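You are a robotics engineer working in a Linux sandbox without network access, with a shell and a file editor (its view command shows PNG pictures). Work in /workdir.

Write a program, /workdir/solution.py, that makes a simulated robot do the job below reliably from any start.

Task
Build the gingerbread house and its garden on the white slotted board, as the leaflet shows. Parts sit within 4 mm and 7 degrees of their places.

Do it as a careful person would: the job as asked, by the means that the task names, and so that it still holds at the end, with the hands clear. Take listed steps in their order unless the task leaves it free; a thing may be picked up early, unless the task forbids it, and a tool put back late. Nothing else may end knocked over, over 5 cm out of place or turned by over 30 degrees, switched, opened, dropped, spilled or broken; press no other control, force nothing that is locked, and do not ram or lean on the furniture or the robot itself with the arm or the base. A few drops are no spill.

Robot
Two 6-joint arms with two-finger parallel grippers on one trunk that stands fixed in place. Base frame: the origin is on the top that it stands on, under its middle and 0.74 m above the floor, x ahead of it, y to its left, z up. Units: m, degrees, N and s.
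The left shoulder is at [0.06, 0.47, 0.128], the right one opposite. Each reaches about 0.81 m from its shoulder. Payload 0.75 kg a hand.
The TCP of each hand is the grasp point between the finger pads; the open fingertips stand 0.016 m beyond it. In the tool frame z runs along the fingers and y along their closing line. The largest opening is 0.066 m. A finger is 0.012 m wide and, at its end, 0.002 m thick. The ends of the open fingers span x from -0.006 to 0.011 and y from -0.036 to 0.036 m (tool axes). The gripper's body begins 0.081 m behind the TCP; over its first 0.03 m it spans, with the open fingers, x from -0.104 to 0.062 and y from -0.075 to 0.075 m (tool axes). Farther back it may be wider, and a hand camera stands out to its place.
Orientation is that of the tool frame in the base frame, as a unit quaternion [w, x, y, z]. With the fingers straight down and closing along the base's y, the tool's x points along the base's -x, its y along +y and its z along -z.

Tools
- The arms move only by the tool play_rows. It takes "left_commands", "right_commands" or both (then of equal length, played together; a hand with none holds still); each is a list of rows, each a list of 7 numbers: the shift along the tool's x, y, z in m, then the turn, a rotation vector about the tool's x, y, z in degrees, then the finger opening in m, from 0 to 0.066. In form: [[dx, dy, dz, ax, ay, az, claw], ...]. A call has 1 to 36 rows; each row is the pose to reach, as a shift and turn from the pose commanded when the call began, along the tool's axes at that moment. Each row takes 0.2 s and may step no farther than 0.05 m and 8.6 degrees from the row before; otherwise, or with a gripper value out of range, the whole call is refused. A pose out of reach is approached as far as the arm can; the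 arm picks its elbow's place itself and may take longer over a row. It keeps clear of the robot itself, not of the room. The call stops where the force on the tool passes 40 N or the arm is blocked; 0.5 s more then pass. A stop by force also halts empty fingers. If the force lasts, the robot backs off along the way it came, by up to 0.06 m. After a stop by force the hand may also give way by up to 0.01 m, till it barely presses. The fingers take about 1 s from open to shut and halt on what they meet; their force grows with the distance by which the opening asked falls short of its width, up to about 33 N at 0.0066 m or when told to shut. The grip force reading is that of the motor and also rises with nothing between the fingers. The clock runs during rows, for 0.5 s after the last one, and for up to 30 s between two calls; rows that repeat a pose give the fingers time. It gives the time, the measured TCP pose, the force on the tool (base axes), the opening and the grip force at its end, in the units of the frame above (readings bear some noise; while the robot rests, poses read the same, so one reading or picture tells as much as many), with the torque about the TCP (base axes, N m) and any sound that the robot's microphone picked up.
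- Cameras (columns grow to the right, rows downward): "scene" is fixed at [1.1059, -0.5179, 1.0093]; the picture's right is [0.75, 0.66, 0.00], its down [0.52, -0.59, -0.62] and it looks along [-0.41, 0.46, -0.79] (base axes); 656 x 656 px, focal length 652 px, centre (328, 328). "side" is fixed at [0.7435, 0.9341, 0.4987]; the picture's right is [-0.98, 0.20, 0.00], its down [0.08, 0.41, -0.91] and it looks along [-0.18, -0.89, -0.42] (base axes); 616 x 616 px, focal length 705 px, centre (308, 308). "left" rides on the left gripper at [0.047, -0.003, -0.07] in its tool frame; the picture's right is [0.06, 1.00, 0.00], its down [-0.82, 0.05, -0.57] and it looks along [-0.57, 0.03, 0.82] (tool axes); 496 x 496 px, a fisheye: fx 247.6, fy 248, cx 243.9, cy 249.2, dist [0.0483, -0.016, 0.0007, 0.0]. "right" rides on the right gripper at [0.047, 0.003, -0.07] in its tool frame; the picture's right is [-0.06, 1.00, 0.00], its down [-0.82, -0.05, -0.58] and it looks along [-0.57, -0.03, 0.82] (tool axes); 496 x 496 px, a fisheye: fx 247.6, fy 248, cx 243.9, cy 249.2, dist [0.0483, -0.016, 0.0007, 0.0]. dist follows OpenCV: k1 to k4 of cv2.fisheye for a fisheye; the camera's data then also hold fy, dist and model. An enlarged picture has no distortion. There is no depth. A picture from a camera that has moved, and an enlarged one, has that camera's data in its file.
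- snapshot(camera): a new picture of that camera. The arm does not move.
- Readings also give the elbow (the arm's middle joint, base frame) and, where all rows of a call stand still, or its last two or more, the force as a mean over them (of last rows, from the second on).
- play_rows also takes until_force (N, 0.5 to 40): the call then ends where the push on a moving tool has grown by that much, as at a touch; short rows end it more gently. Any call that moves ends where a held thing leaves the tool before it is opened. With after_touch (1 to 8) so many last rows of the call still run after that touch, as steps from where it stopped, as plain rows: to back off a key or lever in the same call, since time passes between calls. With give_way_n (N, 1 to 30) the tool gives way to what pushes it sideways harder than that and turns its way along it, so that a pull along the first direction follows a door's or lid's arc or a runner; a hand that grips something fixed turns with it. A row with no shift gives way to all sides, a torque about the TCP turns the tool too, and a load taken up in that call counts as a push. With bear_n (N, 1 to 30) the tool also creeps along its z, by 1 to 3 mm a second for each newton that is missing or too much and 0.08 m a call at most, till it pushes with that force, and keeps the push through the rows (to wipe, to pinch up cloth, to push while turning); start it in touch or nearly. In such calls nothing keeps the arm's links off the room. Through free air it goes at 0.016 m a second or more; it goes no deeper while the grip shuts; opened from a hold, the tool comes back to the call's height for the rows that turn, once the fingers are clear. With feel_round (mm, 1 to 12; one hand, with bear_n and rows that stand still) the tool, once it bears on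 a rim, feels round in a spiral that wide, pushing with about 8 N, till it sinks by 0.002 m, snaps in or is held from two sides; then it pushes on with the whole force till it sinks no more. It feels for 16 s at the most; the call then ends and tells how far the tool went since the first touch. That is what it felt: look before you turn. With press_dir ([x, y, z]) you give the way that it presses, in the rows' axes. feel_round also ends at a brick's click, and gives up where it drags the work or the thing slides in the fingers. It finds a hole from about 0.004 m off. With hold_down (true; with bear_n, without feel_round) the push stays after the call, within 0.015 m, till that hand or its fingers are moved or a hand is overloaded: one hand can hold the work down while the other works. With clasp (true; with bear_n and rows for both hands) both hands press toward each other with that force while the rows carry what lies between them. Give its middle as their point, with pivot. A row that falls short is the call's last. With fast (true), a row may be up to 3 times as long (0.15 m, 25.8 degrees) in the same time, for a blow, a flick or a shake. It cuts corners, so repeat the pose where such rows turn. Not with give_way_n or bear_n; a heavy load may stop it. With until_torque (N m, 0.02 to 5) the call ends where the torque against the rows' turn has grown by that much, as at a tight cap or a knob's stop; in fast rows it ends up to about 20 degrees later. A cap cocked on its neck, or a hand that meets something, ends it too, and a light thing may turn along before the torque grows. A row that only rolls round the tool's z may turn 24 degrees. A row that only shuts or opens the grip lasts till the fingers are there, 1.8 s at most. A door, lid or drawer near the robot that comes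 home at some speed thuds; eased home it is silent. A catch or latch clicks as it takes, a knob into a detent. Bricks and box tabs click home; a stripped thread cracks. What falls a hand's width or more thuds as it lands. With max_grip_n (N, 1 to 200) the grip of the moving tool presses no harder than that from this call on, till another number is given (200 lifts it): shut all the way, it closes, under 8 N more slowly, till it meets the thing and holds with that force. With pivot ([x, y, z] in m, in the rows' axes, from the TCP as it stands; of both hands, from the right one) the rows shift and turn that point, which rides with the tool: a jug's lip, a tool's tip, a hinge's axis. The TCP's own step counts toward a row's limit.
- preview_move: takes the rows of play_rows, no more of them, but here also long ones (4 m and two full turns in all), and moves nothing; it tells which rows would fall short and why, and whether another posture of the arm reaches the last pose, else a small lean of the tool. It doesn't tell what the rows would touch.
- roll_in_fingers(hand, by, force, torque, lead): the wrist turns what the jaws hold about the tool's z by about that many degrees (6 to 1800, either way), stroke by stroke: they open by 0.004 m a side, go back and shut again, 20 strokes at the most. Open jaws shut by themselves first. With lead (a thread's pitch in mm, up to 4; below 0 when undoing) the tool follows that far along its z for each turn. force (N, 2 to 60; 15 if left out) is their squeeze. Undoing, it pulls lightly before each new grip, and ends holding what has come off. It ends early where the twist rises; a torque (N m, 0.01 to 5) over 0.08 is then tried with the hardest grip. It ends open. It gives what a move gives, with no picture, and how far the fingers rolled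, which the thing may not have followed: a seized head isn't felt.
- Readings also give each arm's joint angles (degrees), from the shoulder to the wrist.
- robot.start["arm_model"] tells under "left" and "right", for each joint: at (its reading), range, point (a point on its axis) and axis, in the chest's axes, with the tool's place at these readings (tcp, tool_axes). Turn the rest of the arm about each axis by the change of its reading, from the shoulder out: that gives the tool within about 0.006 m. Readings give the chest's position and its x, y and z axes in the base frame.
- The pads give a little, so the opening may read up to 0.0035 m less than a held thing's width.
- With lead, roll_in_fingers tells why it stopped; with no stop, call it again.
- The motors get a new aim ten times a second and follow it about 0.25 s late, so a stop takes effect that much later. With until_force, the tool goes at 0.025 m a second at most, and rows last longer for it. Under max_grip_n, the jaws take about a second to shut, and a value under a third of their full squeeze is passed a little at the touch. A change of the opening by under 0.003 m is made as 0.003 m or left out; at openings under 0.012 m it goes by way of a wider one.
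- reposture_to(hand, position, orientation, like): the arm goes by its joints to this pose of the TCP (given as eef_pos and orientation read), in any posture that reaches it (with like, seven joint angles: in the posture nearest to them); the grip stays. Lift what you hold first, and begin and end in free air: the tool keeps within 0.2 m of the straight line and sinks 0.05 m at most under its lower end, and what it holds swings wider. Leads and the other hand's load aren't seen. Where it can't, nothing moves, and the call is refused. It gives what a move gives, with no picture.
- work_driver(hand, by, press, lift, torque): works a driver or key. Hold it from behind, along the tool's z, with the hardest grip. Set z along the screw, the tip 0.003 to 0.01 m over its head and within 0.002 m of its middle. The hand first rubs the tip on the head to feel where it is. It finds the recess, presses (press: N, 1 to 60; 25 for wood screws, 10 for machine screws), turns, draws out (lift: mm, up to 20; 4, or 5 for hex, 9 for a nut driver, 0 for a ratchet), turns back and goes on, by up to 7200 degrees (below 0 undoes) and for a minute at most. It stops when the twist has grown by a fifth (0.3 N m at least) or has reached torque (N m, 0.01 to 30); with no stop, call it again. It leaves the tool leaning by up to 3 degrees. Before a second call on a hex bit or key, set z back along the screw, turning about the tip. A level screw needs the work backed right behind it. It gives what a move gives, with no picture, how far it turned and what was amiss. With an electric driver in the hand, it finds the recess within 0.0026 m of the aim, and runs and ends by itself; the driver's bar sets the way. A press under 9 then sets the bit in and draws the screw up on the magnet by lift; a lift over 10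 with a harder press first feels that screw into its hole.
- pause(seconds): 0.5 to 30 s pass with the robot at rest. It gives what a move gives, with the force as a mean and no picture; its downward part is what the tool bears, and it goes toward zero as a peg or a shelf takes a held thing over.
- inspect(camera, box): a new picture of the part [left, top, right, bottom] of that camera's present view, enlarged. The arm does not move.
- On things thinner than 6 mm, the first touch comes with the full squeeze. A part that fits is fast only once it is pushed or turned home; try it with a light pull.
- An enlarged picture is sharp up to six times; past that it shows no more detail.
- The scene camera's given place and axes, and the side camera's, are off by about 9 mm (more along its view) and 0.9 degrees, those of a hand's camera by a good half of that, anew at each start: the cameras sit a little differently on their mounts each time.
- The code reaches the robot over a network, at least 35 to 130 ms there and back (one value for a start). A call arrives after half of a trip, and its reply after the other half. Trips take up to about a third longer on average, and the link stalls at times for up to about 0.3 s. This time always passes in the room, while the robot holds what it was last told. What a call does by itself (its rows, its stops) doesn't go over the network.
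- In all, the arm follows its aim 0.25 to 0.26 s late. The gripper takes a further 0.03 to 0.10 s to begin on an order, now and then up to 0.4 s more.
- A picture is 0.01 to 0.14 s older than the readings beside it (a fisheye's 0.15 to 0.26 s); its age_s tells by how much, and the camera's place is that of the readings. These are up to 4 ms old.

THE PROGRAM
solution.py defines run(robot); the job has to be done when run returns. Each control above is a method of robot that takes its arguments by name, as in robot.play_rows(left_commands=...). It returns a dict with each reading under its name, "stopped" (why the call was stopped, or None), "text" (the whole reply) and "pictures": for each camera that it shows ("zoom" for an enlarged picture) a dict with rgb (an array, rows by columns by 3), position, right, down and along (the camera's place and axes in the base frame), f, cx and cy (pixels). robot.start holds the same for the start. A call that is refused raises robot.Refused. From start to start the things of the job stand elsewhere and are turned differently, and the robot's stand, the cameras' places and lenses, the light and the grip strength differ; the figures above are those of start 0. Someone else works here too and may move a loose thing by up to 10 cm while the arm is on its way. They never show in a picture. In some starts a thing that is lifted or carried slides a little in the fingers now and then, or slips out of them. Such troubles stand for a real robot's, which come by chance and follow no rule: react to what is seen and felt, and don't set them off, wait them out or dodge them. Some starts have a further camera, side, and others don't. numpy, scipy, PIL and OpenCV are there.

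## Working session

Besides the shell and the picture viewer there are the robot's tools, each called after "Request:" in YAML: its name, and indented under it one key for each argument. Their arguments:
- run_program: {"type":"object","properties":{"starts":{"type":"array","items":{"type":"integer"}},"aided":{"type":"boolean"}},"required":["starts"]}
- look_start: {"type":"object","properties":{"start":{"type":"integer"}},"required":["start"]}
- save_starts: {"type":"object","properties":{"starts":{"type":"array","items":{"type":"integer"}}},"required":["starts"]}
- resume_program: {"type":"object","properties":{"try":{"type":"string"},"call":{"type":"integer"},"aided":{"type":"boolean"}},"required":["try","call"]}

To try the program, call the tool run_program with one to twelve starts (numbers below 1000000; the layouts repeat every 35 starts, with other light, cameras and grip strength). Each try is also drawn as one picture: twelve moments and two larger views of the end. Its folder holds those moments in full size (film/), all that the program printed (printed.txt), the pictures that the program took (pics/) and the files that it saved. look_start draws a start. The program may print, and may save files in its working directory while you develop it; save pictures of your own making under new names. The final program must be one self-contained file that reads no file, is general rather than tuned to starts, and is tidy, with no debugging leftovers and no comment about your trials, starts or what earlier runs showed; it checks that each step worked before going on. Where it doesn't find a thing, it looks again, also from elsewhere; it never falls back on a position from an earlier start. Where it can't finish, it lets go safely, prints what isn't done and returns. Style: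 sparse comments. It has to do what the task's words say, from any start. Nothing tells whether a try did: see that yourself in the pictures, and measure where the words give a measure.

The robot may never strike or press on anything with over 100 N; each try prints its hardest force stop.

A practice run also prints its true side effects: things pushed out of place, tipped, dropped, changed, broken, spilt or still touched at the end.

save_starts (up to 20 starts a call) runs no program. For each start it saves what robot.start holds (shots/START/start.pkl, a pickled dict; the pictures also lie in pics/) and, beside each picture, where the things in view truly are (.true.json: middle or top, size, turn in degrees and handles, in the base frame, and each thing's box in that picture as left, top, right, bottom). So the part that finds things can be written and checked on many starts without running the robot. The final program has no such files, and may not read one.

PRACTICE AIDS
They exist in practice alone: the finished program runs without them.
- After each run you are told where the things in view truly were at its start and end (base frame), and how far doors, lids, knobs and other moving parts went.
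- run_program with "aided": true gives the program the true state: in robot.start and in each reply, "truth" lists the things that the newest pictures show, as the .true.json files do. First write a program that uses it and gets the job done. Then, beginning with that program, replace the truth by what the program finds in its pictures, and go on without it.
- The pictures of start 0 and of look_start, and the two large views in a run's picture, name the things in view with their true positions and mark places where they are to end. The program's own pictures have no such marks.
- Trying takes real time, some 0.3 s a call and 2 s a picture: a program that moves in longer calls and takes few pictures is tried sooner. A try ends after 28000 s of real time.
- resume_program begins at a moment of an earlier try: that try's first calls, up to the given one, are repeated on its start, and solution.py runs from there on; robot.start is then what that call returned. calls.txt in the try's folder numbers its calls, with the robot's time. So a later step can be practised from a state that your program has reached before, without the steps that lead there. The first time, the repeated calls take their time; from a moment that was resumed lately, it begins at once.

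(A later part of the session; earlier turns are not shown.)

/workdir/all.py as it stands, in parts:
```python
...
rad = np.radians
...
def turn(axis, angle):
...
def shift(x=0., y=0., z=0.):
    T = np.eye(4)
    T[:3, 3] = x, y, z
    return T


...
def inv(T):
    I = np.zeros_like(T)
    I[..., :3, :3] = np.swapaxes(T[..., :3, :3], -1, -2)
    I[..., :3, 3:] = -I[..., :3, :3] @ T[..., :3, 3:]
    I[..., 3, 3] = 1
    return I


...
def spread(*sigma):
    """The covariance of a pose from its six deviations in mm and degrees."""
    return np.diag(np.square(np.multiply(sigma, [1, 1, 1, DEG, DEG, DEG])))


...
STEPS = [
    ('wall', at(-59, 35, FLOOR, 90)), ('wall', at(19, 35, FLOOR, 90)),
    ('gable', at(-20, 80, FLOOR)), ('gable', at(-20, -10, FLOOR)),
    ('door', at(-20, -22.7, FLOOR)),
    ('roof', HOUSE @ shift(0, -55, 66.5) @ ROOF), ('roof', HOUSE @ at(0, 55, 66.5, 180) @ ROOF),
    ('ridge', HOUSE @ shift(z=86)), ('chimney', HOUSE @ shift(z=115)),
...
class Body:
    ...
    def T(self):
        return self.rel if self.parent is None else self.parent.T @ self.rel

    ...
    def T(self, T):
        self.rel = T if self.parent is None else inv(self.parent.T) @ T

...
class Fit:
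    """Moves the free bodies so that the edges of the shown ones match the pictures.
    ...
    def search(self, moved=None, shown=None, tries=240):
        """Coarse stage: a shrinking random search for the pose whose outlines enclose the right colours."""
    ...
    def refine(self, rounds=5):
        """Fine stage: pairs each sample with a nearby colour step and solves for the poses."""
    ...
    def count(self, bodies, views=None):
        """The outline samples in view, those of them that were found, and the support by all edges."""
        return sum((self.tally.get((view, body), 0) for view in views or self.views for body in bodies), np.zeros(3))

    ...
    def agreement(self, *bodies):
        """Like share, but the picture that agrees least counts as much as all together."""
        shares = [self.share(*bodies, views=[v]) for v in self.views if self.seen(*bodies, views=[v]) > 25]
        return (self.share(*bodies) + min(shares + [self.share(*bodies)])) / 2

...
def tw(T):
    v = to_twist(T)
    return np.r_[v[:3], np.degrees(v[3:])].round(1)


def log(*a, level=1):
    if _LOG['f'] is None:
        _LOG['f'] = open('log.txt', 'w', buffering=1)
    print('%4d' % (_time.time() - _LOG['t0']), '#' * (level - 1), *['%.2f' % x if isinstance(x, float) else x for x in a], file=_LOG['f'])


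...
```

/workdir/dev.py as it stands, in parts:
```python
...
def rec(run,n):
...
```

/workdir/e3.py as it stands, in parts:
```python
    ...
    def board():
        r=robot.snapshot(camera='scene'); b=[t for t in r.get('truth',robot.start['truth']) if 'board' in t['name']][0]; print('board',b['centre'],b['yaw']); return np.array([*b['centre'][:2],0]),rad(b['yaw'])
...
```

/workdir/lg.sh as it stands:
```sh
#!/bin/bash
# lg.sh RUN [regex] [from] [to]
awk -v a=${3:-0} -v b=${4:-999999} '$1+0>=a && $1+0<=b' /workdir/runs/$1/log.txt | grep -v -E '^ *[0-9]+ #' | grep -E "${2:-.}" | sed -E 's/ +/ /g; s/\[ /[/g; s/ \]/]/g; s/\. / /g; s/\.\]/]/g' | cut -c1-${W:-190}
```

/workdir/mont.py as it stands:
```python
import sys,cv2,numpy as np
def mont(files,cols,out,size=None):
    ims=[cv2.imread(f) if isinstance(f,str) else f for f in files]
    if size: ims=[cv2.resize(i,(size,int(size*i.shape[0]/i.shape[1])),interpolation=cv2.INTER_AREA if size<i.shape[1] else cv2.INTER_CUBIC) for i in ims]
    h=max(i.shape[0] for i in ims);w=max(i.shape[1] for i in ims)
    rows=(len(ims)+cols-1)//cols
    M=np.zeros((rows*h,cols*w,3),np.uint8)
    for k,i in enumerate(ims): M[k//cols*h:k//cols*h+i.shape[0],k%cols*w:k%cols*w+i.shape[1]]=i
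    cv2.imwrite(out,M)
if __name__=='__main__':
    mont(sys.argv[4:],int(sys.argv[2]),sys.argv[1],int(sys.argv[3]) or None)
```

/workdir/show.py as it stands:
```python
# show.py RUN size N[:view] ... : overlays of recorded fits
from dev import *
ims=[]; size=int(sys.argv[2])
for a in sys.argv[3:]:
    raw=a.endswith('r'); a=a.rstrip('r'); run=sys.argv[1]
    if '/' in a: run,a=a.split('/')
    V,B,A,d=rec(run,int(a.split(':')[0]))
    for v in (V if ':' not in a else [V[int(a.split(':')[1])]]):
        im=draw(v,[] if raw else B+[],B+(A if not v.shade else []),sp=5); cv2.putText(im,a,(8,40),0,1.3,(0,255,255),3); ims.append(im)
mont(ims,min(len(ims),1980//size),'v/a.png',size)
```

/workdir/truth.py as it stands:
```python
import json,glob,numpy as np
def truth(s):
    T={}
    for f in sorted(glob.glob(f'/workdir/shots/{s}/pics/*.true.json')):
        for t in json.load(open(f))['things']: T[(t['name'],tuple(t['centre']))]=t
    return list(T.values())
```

View /workdir/v/a.png

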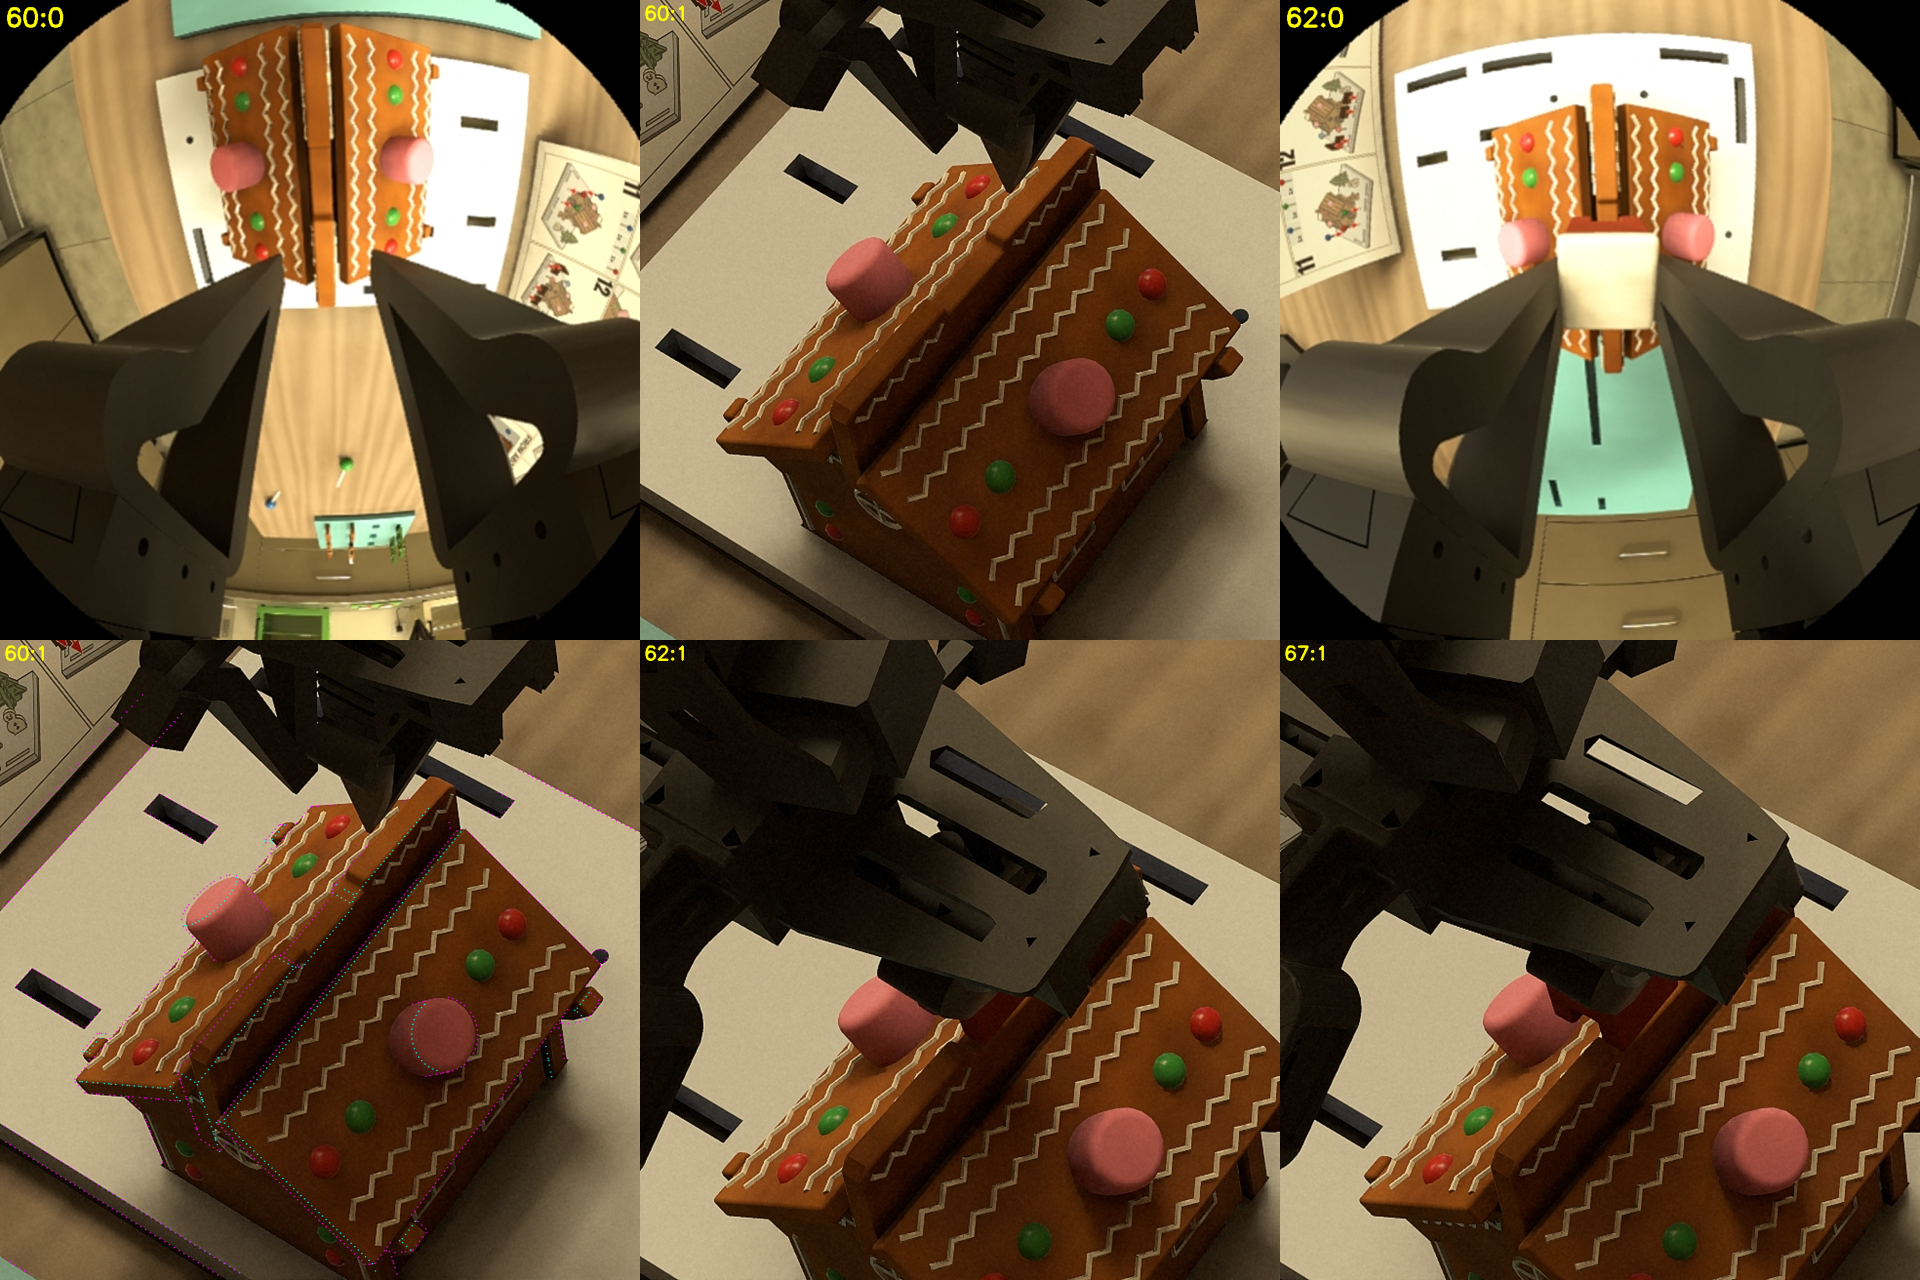

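```bash
cd /workdir && cat > t53.py <<'E'
from dev import *
import re
runs=sys.argv[1:]
for d in runs:
    L=[l for l in open(d+'/log.txt') if not re.match(r' *\d+ #',l)]
    for i,l in enumerate(L):
        if 'RESULT ridge' in l:
            n=int(L[i-1].split()[-1]); j=i
            while 'FETCH ridge' not in L[j]: j-=1
            hist=[m.split()[1][0]+'%.1f'%float(re.search(r'\[(.*?)\]',m)[1].split()[2]) for m in L[j:i] if re.search('pressed -4|wiggled',m)]
            inhand=[re.search(r'ridge [\d.]+/\d+ \[ *(\S+)',m)[1] for m in L[j:i-1] if 'observe hs' in m]
            V,B,A,r=rec(d[5:],n); board=[b for b in B if b.kind=='board'][0]; ridge=[b for b in B if b.kind=='ridge'][0]
            seat=board.T@STEPS[7][1]; out=[]
            for sig in ((.9,.8,1.5,4,.7,.7),(4,.8,2,4,2.5,.7)):
                ridge.T=seat
                f=Fit(V,[ridge],{ridge:spread(*sig)},B).search().refine()
                out.append('%.2f %s'%(f.agreement(ridge),tw(inv(seat)@ridge.T)[[0,2,4]]))
            print(d[5:8],d[14:],inhand,*hist,'|',*out,flush=True)
E
R=$(ls -d runs/02[0-5]_*); (python3 t53.py $(echo "$R" | awk 'NR%2') > v/o1.txt & python3 t53.py $(echo "$R" | awk 'NR%2==0') > v/o2.txt; wait); sort v/o1.txt v/o2.txt | sed -E "s/ +/ /g; s/'//g"
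```

```text
020 175 [0.1] p-0.5 | 0.76 [-0.2 -0.7 -0.1] 0.61 [-0.9 -4. 2.4]
020 176 [0.2] p-1.2 | 0.72 [ 0.1 -0.6 0.2] 0.74 [ 0.1 -0.6 0.2]
020 177 [0.8] p-1.8 | 0.61 [0.9 2.4 0.4] 0.59 [0.9 2.5 0.4]
020 180 [0.6] p-4.7 | 0.78 [-0. -0.9 0.2] 0.79 [-0. -0.9 0.2]
020 181 [-1.4] p-1.2 | 0.68 [-1.4 1.6 1.4] 0.69 [-1.6 1.4 2.1]
020 182 [-3.1] p-2.3 | 0.70 [-0.1 -2.4 0.2] 0.74 [-0.5 -2.4 0.6]
020 195 [-0.1] p-1.4 | 0.74 [-0.1 -0.7 0.1] 0.76 [-0.2 -0.7 0.3]
021 185 [-1.2] p-1.4 | 0.66 [-1.2 -0.3 0.5] 0.68 [-1.7 -0.3 1. ]
021 186 [0.5] p-1.4 | 0.82 [ 0.4 -1.2 0.3] 0.81 [ 0.3 -1.2 0.3]
021 187 [-1., -0.5, -1.6, -0.1] p4.1 w4.4 p3.5 p3.7 p0.9 | 0.57 [0.7 2.9 0.8] 0.52 [-0.1 0.3 3.7]
021 188 [0.] p-3.8 | 0.75 [ 0.6 -0.3 -0.2] 0.75 [ 0.6 -0.2 -0.2]
021 189 [0.1] p-1.0 | 0.67 [-0.1 -0.7 -0.4] 0.67 [-0. -0.8 -0.5]
021 191 [0.6] p-1.8 | 0.66 [-0.6 -1.3 0.3] 0.67 [-0.7 -1.3 0.4]
021 193 [-1.8, -0.1] p4.0 p0.6 | 0.81 [-0.9 1.9 3.2] 0.80 [-1. 1.9 3.4]
022 196 [-0.5] p0.8 w1.4 | 0.70 [ 0.7 -1.3 0.3] 0.72 [ 0.7 -1.3 0.4]
022 197 [-0.5] p-0.3 | 0.76 [-0.3 -0.7 0.3] 0.76 [-0.3 -0.7 0.3]
022 198 [1.] p-1.0 | 0.80 [-0.1 0.5 -0.2] 0.61 [-1.1 0.1 2.3]
022 199 [0.1] p-0.9 | 0.75 [-0.6 -0.4 0.1] 0.76 [-0.6 -0.4 0.1]
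022 200 [0.9] p-1.1 | 0.85 [-0.3 0.5 0.1] 0.85 [-0.3 0.5 0.1]
022 201 [0.5] p-1.0 | 0.76 [-0.1 -0.5 0.2] 0.76 [-0.1 -0.5 0.2]
022 202 [0.] p-0.8 | 0.69 [-0.8 -0.6 0.4] 0.71 [-1. 0. 3.4]
022 203 [-1.2] p-0.8 | 0.80 [-0.6 -1. -0. ] 0.77 [-0.6 -1.1 -0.1]
024 204 [0.9] p-1.1 | 0.64 [ 0.9 -1.1 0.2] 0.78 [ 0.2 -0.7 0.8]
024 205 [0.7] p-3.9 | 0.75 [ 0. -0.7 0.4] 0.77 [ 0. -0.7 0.4]
024 206 [0.1] p-0.6 | 0.77 [-0.6 -0.7 -0.2] 0.78 [-0.6 -0.7 -0.2]
024 207 [0.4] p-1.8 | 0.61 [ 0.7 -0.4 -1. ] 0.63 [ 1.4 -0.6 -1.9]
024 208 [-0.2] p0.3 w0.4 | 0.59 [-0.7 0.9 -0.4] 0.54 [ 2.9 0.1 -1.1]
024 209 [-0.5] p-1.0 | 0.67 [-1. 0.5 -0.3] 0.44 [-1.9 1.5 0.3]
024 210 [-0.1] p-1.1 | 0.70 [-0.1 -0.7 0. ] 0.53 [-0.6 -0.2 0.7]
024 238 [0.9] p-0.9 | 0.66 [-0.8 -0.1 0.4] 0.58 [ 1.8 -0.2 -0. ]
025 211 [0.1] p-1.5 | 0.75 [-0.1 -0.2 -0.1] 0.76 [-0.1 -0.2 -0.1]
025 212 [-0.] p-0.3 | 0.87 [ 1. -1. -0.1] 0.61 [1.8 3. 0.5]
025 213 [-0.1] p-1.4 | 0.78 [ 0.1 -1.2 0.2] 0.77 [ 0.1 -1.2 0.2]
025 214 [0.2] p-1.2 | 0.76 [ 0.6 -0.7 -0.1] 0.66 [-0.4 -0.4 1.3]
025 241 [-1.4] p-0.1 | 0.74 [ 0.3 0.7 -0.7] 0.70 [ 0.8 1.1 -1.6]
025 242 [-3.2] p4.1 w-0.1 | 0.57 [ 0.1 0.4 -0.2] 0.65 [-2.6 2. -4.9]
025 244 [0.1] p-0.9 | 0.88 [-0.5 -1.7 1.3] 0.86 [-1.2 -0.7 2.7]
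025 245 [-2.1] p-0.0 | 0.80 [-0.5 -0.9 -0.2] 0.84 [-2. -1.5 -0.7]
```

```bash
cd /workdir && W=210 ./lg.sh 025_start273 . 255 560 | grep -v "CHECKPOINT" | cut -c1-210 | head -70
```

```text
 258 observe hs share 0.90 1439 | garden rack 0.96/348 [3.1 -0.5 -0 0 0 -0.3] rec 15
 261 FETCH chimney 2.59 inf [0 0 21] tilt 60.00
 267 observe h share 0.95 429 | tool 0.00/0 [-2 2.2 -1.4 -0.1 0.3 -0] | chimney 0.97/88 [-0.3 0.1 0.1 -0.5 -0.6 -0.4] rec 16
 269 gripped 22.00 24.00 [0.7 -0 1.3 0.1 0.1 0]
 290 observe hs share 0.90 786 | chimney 0.78/106 [0.2 0.6 -0.6 2.3 -0.7 -0] rec 17
 290 sides [np.float64(81.31006336212158), np.float64(71.1702127456665)]
 303 observe hs share 0.90 1267 | chimney 0.86/154 [0.4 0.1 -0.4 0.6 -0.4 -0.9] rec 18
 303 PUSH house rack [507.6 -290 0 0 0 1.9] to [465 -428 0 0 0 0.6] 4.07 ('right', array([40.5, 140]), array([24.3, 2.4, -90.9]), array([-32.61, -140.66]))
 318 observe h share 0.95 356 | tool 0.00/0 [-1.6 -0.3 1.6 -0 -0.1 0.1] rec 19
 323 at edge 5.27 [-2.98 5.93 9.12] [-5.5, -2.3, 9.9]
 327 observe h share 0.97 365 rec 20
 334 at edge 9.27 [-1.15 2.56 8.97] [-2.8, -1.1, 10.3]
 338 observe h share 0.86 377 rec 21
 342 at edge 3.27 [-2.13 5.3 8.96] [1.2, 3.2, 11.6]
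 344 TROUBLE slide Interrupted('the fingertip does not get down beside the house rack') call 104 at ['slide', 'push']
 358 observe s share 0.88 1109 rec 22
 362 observe ssss share 0.93 5330 rec 23
 365 observe ssss share 0.95 5256 ground 0.91 wider 1 20 3 | door 0.85/17 [1.3 2.4 3.1 26.9 0.8 0] rec 24
 365 audit door 0.11 91.00 0.85 -0.48
 365 PUSH house rack [507.9 -290.2 0 0 0 1.9] to [465 -428 0 0 0 0.6] 4.85 ('right', array([54., 140]), array([36 , 14.4, -90.9]), array([-39.94, -138.68]))
 386 observe h share 0.83 427 rec 25
 391 at edge 3.01 [-0.3 4.61 5.67] [-10.1, -6.7, 3.6]
 395 observe h share 0.89 413 rec 26
 399 at edge 7.01 [-0.48 2.64 5.75] [-12.8, -10.1, 6.3]
 403 observe h share 0.83 430 rec 27
 408 at edge 1.01 [-1.16 5.99 5.79] [-7.9, -5.2, 3.4]
 411 TROUBLE slide Interrupted('the fingertip does not get down beside the house rack') call 125 at ['slide', 'push']
 424 observe s share 0.90 1087 rec 28
 428 observe ssss share 0.95 5256 rec 29
 428 PUSH house rack [508 -290.2 0 0 0 1.9] to [465 -428 0 0 0 0.6] 5.27 ('right', array([54., 140]), array([0 , -26.6, 178]), array([-39.94, -138.66]))
 440 observe h share 0.89 560 rec 30
 447 at edge 4.05 [-2.02 12.56 16.88] [-11.2, -5.3, 12.6]
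 451 observe h share 0.91 571 rec 31
 456 at edge 8.05 [0.43 6.34 14.05] [-11.8, -6.1, 11.9]
 459 observe h share 0.90 569 rec 32
 465 at edge 2.05 [0.24 6.37 10.49] [-9.6, -5.2, 8.6]
 468 TROUBLE slide Interrupted('the fingertip does not get down beside the house rack') call 145 at ['slide', 'push']
 476 observe s share 0.90 1087 rec 33
 481 observe ssss share 0.95 5257 rec 34
 481 PUSH house rack [508 -290.3 0 0 0 1.9] to [465 -428 0 0 0 0.6] 4.44 ('right', array([40.5, 140]), array([24.3, 2.4, -90.9]), array([-39.98, -138.65]))
 495 observe h share 0.73 350 rec 35
 499 at edge 5.22 [-0.36 -0.44 -1.82] [1.6, 2.3, 3.2]
 504 leg 25 [6.44 -7.98 1.11] [6.44 -7.98 0] [11.4, 15.7, -2.0]
 510 leg 144.30 [-2.57 -1.67 0.79] [3.87 -9.65 0] [8.2, 12.3, -2.2]
 510 pushed [-39.98 -138.65] [-37.39 -137.08 -0.75] [8.2, 12.3, -2.2]
 516 observe hs share 0.82 1468 | house rack 0.57/401 [8.3 -4.3 0 0 0 2.7] rec 36
 516 PUSH board [516 24.4 0 -0 -0 -100.9] to [458.6 -115 0 0 0 -90] 2.28 ('left', array([-135., 20]), array([2.4, -24.1, 86.7]), array([-79.68, -127.93]))
 536 doubt 0.07
 537 track board 0.13 0.93 [44.6 35.8 0 0 0 -0]
 538 observe s share 0.91 1073 rec 37
 538 observe h share 0.99 341 rec 38
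 538 TROUBLE dock Interrupted('the board has been moved') call 169 at ['dock', 'slide', 'push', 'verify']
 545 observe s share 0.91 1126 rec 39
 549 observe ssss share 0.91 4817 rec 40
 551 observe ssss share 0.91 4836 | door 0.92/45 [2 0.8 0 2.2 1.6 0.3] rec 41
 551 audit door 0.31 26.00 0.94 -0.55
 552 PUSH board [542.7 -26.4 0 -0 -0 -100.9] to [458.6 -115 0 0 0 -90] 9.12 ('left', array([-135., 40]), array([14.1, -35.3, 83.1]), array([-69.91, -100.11]))
```

```bash
cd /workdir && W=200 ./lg.sh 025_start273 'observe|FETCH|find|base|survey|PUSH' 0 258 | cut -c1-170 | tail -22; python3 show.py 025_start273 640 16:0r 18:0r 19:0 22:0r 23:2 34:2
```

```text
 36 base leaflet 0.85 [327.8 50.6 0 0 0 7.6]
 45 observe ssss share 0.93 5553 | camera 0.00/0 [3 3 0.6 0.2 -0.2 0.1] rec 2
 52 observe h share 0.91 774 | tool 0.00/0 [5.1 -8.6 -0.3 2.2 0.3 2.5] rec 3
 57 observe h share 0.88 736 | tool 0.00/0 [1.3 -3 -0.3 -0.6 -0 0.2] rec 4
 72 find roof 1.36 [620.3 -352.4 15 -0.3 -0.1 -2.5] 0.44
 87 find roof 1.32 [632.1 -235.9 14.5 0.2 0.4 140.6] 0.45
 94 find chimney 1.26 [617.3 -437.9 11.9 88.8 -7 -5.7] 89.01
 114 observe h share 0.92 876 | tool 0.00/0 [-0.8 -15.3 -2.6 3.9 -5.1 -5.1] rec 6
 120 observe h share 0.87 949 | tool 0.00/0 [1.1 -3.3 0.6 -0.3 0.3 -0.1] rec 7
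 135 find blue lollipop 1.27 [560 440.6 31.6 -89 84.4 59.4] 113.29
 151 find red lollipop 1.08 [524.6 434.9 4.8 1.4 1.2 73.2] 1.75
 156 find green lollipop 1.31 [436.1 250.3 3.4 108.9 13 -125.2] 81.77
 165 CHECKPOINT survey call 30 cpu 32 robot t 76.30
 179 observe h share 0.93 600 | tool 0.00/0 [-3 3.3 0.7 -0.1 -0.2 -0] | blue lollipop 0.90/75 [2.4 0.1 0.2 0.4 -2.4 0.5] rec 9
 198 observe hs share 0.90 443 | blue lollipop 0.96/78 [-0.7 -0.4 0.5 -0.5 3.6 0] rec 10
 211 observe hs share 0.91 534 | blue lollipop 0.85/91 [0.1 -0.6 -1.4 -0.9 -3.3 0.2] rec 11
 211 PUSH garden rack [528.6 355.6 0 0 0 -16.5] to [468.6 508 0 0 0 -5] 6.06 ('left', array([77., -120]), array([-2.4, -24.1, -86.7]), array([-21.29, 162.43]))
 217 observe h share 0.94 520 rec 12
 235 observe hs share 0.88 1395 | garden rack 0.81/228 [8.9 -0.3 0 0 0 -1.3] rec 13
 236 PUSH garden rack [499.6 507.8 0 0 0 -10.3] to [468.6 508 0 0 0 -5] 2.05 ('left', array([110., 48]), array([18.8, 0 , 179]), array([-34.3 , 10.03]))
 242 observe h share 0.94 373 rec 14
 258 observe hs share 0.90 1439 | garden rack 0.96/348 [3.1 -0.5 -0 0 0 -0.3] rec 15
```

View /workdir/v/a.png

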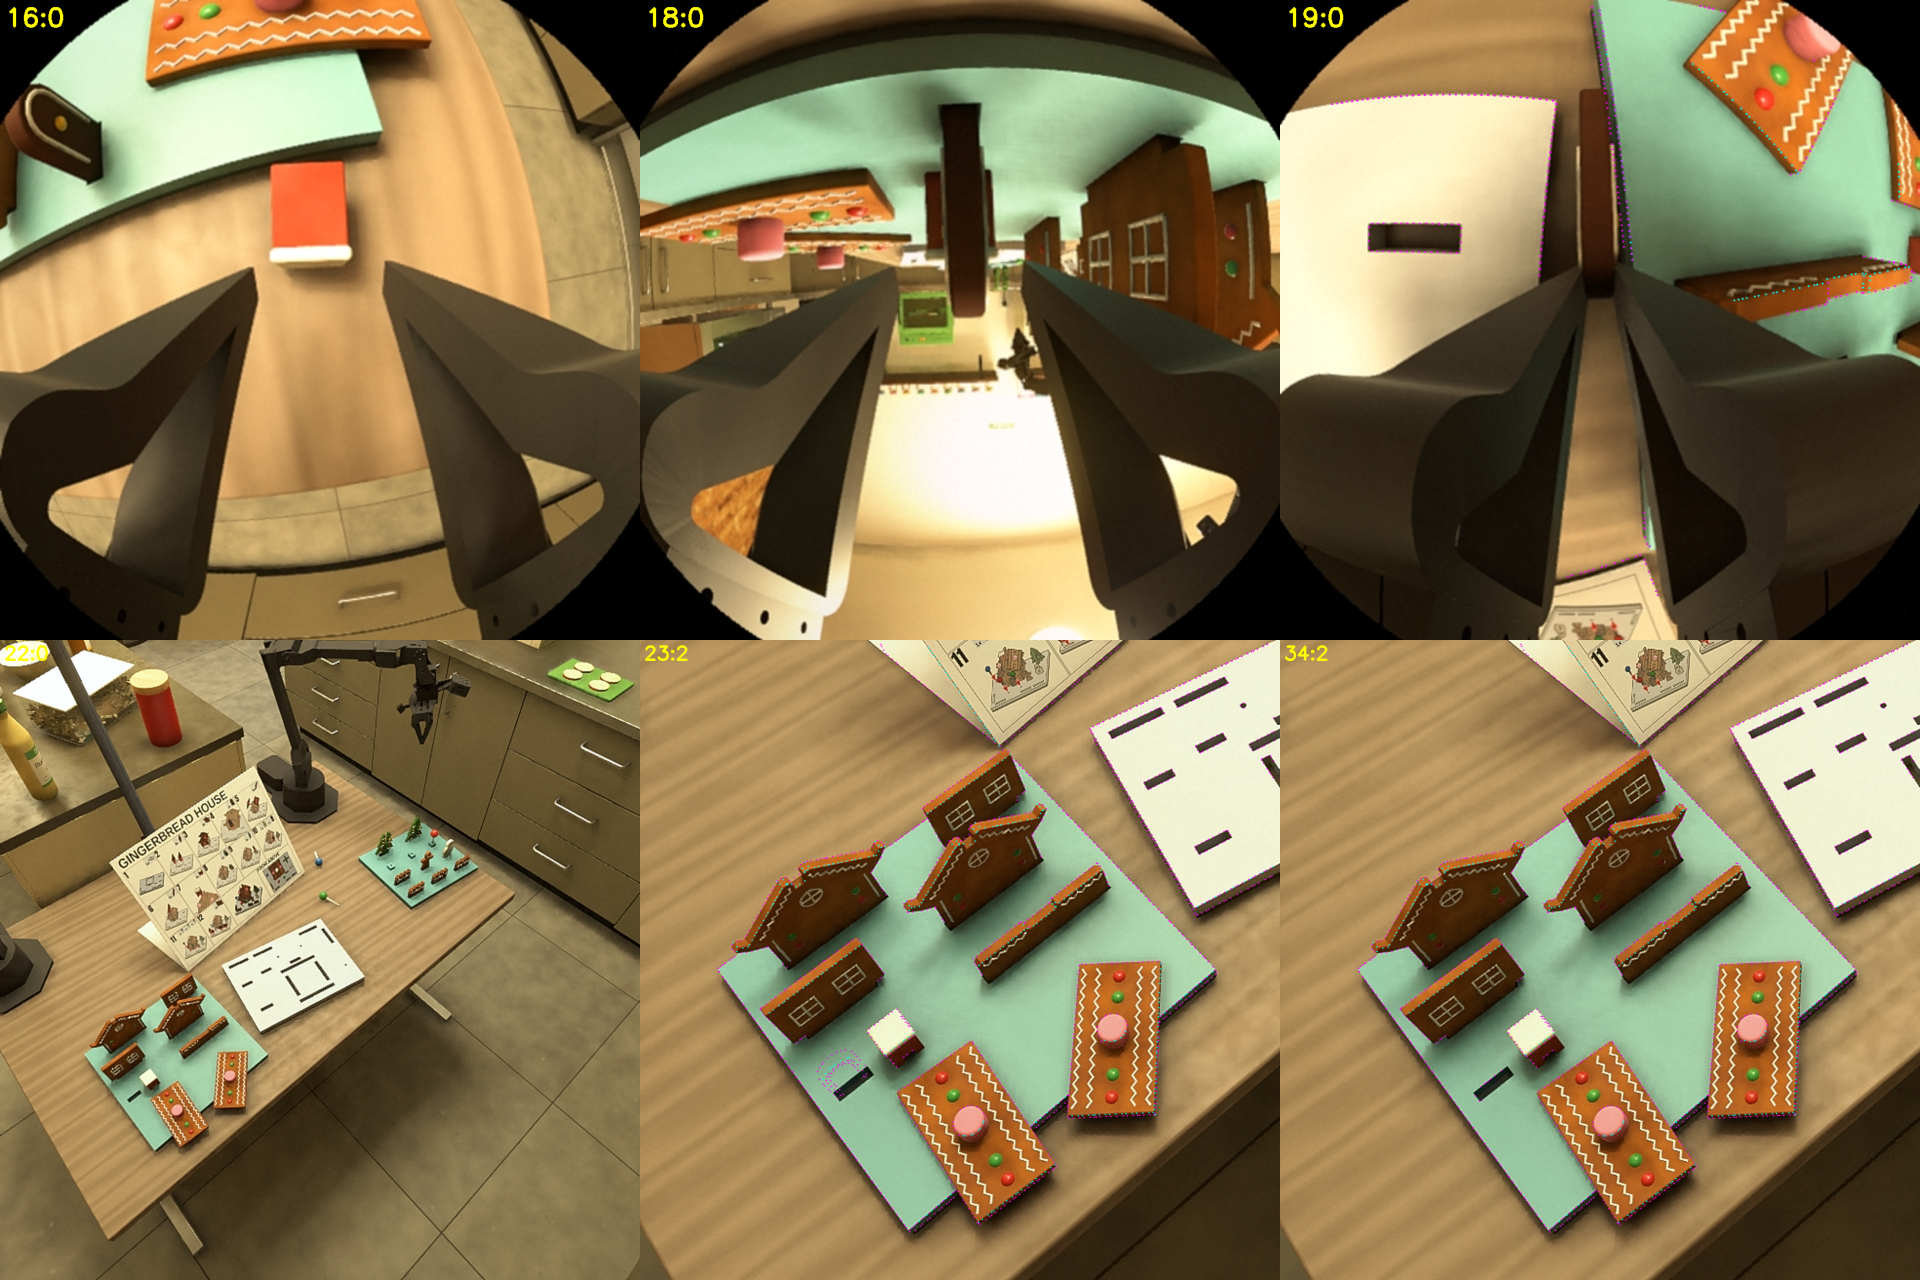

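```bash
cd /workdir && W=170 ./lg.sh 025_start273 'door|PUSH|seek|glimpse' 552 790 | head -24; echo; grep -h -c . /dev/null; for r in runs/0{18,19,20,21,22,23,24,25}_*; do grep -E "TROUBLE" $r/log.txt | sed -E "s/^ *[0-9]+ +TROUBLE //; s/<<.*>//; s/call [0-9]+//" | cut -c1-130 | sort -u | sed "s/^/${r:5:3}_${r:14} /"; done | grep -v "^018" | sed -E "s/ +/ /g; s/Interrupted//; s/'//g" | cut -c1-150
```

```text
 552 PUSH board [542.7 -26.4 0 -0 -0 -100.9] to [458.6 -115 0 0 0 -90] 9.12 ('left', array([-135., 40]), array([14.1, -35.3, 83.1]), array([-69.91, -100.11]))
 580 PUSH board [491 -132.3 0 -0 -0 -94.9] to [458.6 -115 0 0 0 -90] 3.65 ('right', array([13.5, 100]), array([-22.7, -4 , -90.7]), array([-32.14, 17.77]))
 611 PUSH board [462.6 -121.3 0 -0 -0 -95] to [458.6 -115 0 0 0 -90] 2.69 ('right', array([135., 60]), array([0., 0., 90]), array([3.08, 12.37]))
 772 FETCH door inf inf [0 -1.5 32] tilt 60.00
 772 TROUBLE step Interrupted('the door cannot be brought to its place') call 288 at ['step', 'fetch']
 782 FETCH door inf inf [0 -1.5 32] tilt 60.00
 782 TROUBLE step Interrupted('the door cannot be brought to its place') call 293 at ['step', 'fetch']
 789 FETCH door inf inf [0 -1.5 32] tilt 60.00
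 789 TROUBLE step Interrupted('the door cannot be brought to its place') call 297 at ['step', 'fetch']

0
019_142 step (no free way) at [recover, withdraw, travel, route]
019_142 step (stopped in row 15 (left hand): the force on the tool passed its limit at 40 N (the readings are from after the s
019_143 step (no door is to be found) at [step]
019_143 step (the door cannot be brought to its place) at [step, fetch]
019_143 step (the door is not in its place) at [step]
019_143 step Missing() door at [step, fetch, pick]
019_144 step (no free way) at [step, fetch, pick, travel, route]
019_145 step Awkward(the blue lollipop sits badly in the hand) at [step, fetch, set_aside, fit_in, destination]
019_145 step (the blue lollipop has moved) at [step, fetch, set_aside, pick]
019_145 step (the green lollipop cannot be brought to its place) at [step, fetch]
019_149 step (no chimney is to be found) at [step]
019_149 step Missing() chimney at [step, fetch, set_aside, pick]
019_159 slide (the fingertip does not get down beside the board) at [slide, push]
019_159 step Awkward(the chimney does not go in) at [step, fit_in]
019_160 slide Awkward(the blue lollipop does not stay still in the hand) at [slide, stow, set_aside, lay]
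019_160 step (out of reach) at [step, fit_in, slot_in, hover, carry, move, straight]
019_160 step (the wall cannot be brought to its place) at [step, fetch]
020_181 step Awkward(the blue lollipop sits badly in the hand) at [step, fetch, set_aside, fit_in, destination]
020_181 step Missing() red lollipop at [step, fetch, set_aside, pick]
020_182 slide (the board is not to be seen) at [slide, push]
020_183 step (the door cannot be brought to its place) at [step, fetch]
020_183 step (the door is not in its place) at [step]
020_195 step Awkward(the notched tree does not go in) at [step, fit_in]
021_185 step Awkward(the man sits badly in the hand) at [step, fit_in, destination]
021_186 slide (the board is not to be seen) at [slide, push]
021_190 slide Awkward(the chimney sits badly in the hand) at [recover, stow, lay, destination]
021_190 slide Awkward(the chimney sits badly in the hand) at [slide, stow, lay, destination]
021_190 slide (out of reach) at [slide, stow, fetch, set_aside, lay, carry, move, straight]
021_191 step Awkward(the pointed tree sits badly in the hand) at [step, fit_in, destination]
021_191 step (no notched tree is to be found) at [step]
021_191 step (stopped in row 11 (left hand): the force on the tool passed its limit at 46 N (the readings are from after the s
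021_191 step Missing() notched tree at [step, fetch, pick]
021_193 slide (the board is not to be seen) at [slide, push]
022_196 slide (stopped in row 9 (right hand): the arm was blocked (hand on something outside); the commanded pose is now the m
022_199 step Missing() roof at [step, fetch, pick]
022_200 slide Missing() roof at [slide, stow, fetch, pick]
022_200 step Awkward(the chimney does not stay still in the hand) at [step, fetch, set_aside, lay]
022_203 step (the notched tree cannot be brought to its place) at [step, fetch]
024_205 step (no free way) at [step, fetch, pick, travel, route]
024_206 step (the notched tree cannot be brought to its place) at [step, fetch]
024_208 slide Missing() blue lollipop at [slide, stow, set_aside, pick]
024_209 step (the blue lollipop cannot be brought to its place) at [step, fetch]
024_210 dock (the fingertip does not get down beside the board) at [dock, slide, push]
024_238 step (stopped in row 5 (right hand): the held thing left the tool; the commanded pose is now the measured one) at [
024_238 step (the notched tree cannot be brought to its place) at [step, fetch]
025_211 dock (the board has been moved) at [dock, slide, push, verify]
025_242 step Awkward(the chimney does not go in) at [step, fit_in]
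025_244 slide Missing() green lollipop at [slide, stow, set_aside, pick]
025_273 dock (the board has been moved) at [dock, slide, push, verify]
025_273 slide (the fingertip does not get down beside the house rack) at [slide, push]
025_273 step (the door cannot be brought to its place) at [step, fetch]
```

```bash
cd /workdir && cat > t54.py <<'E'
from dev import *
import re
for d in sys.argv[1:]:
    L=[l for l in open(d+'/log.txt') if not re.match(r' *\d+ #',l)]
    for i,l in enumerate(L):
        if 'RESULT ridge' in l:
            n=int(L[i-1].split()[-1])
            V,B,A,r=rec(d[5:],n); board=[b for b in B if b.kind=='board'][0]; ridge=[b for b in B if b.kind=='ridge'][0]
            seat=board.T@STEPS[7][1]; out=[]
            for x,t in ((0,0),(5,1),(0,1),(-5,-1),(0,-1)):
                ridge.T=seat@shift(x,0,3.1*abs(t))@turn(1,rad(4*t))
                f=Fit(V,[ridge],{ridge:spread(1.3,.8,.7,3,.4,.7)},B,spacing=2.).refine()
                out.append((f.count([ridge])[2],f.agreement(ridge),tw(inv(seat)@ridge.T)[[0,2,4]]))
            k=1+np.argmax([o[0] for o in out[1:]])
            print(d[14:],'%.2f'%(out[k][0]/out[0][0]),'%d %.2f'%out[0][:2],out[0][2],'|',k,'%.2f'%out[k][1],out[k][2],flush=True)
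E
R=$(ls -d runs/02[0-5]_*); (python3 t54.py $(echo "$R" | awk 'NR%2') > v/o1.txt & python3 t54.py $(echo "$R" | awk 'NR%2==0') > v/o2.txt; wait); sort -k2 -n -r v/o1.txt v/o2.txt | sed -E "s/ +/ /g; s/'//g" | head -14
```

```text
193 2.47 105 0.48 [0.3 0.3 0.5] | 2 0.79 [-1. 1.9 3.5]
242 1.15 150 0.60 [-0.2 0.3 0. ] | 4 0.63 [-0. 2.1 -3.8]
209 0.96 200 0.72 [-1.2 0.2 -0. ] | 4 0.71 [ 0.3 2.7 -3.8]
195 0.95 183 0.78 [ 0.1 -0.4 0.1] | 4 0.78 [ 0.8 2.8 -4. ]
244 0.87 209 0.85 [-0.4 0.1 0. ] | 4 0.79 [ 0.7 3.3 -3.8]
185 0.78 197 0.67 [-1. -0.2 0.2] | 4 0.67 [ 1.4 2.5 -3.9]
202 0.76 186 0.70 [-0.6 -0.1 0.1] | 2 0.65 [-1.1 3.1 3.8]
187 0.76 156 0.66 [ 0.4 -0.1 -0. ] | 3 0.61 [-5.2 2.5 -4. ]
181 0.76 255 0.78 [-0.5 1.1 0.1] | 4 0.73 [ 0.9 2.9 -3.6]
200 0.73 222 0.87 [-0.3 0.2 0.1] | 4 0.68 [ 0.9 2.8 -3.7]
182 0.73 158 0.76 [ 0.4 -0.2 -0.2] | 4 0.51 [ 1.2 3.4 -3.9]
245 0.72 189 0.79 [-0.5 -0.5 -0.4] | 2 0.66 [-1.1 2.3 4. ]
241 0.72 256 0.78 [ 0.2 0.7 -0.4] | 4 0.67 [ 1.7 1.9 -3.2]
198 0.72 226 0.78 [-0.1 0.2 -0.2] | 4 0.68 [ 1.6 2.3 -3.9]
```

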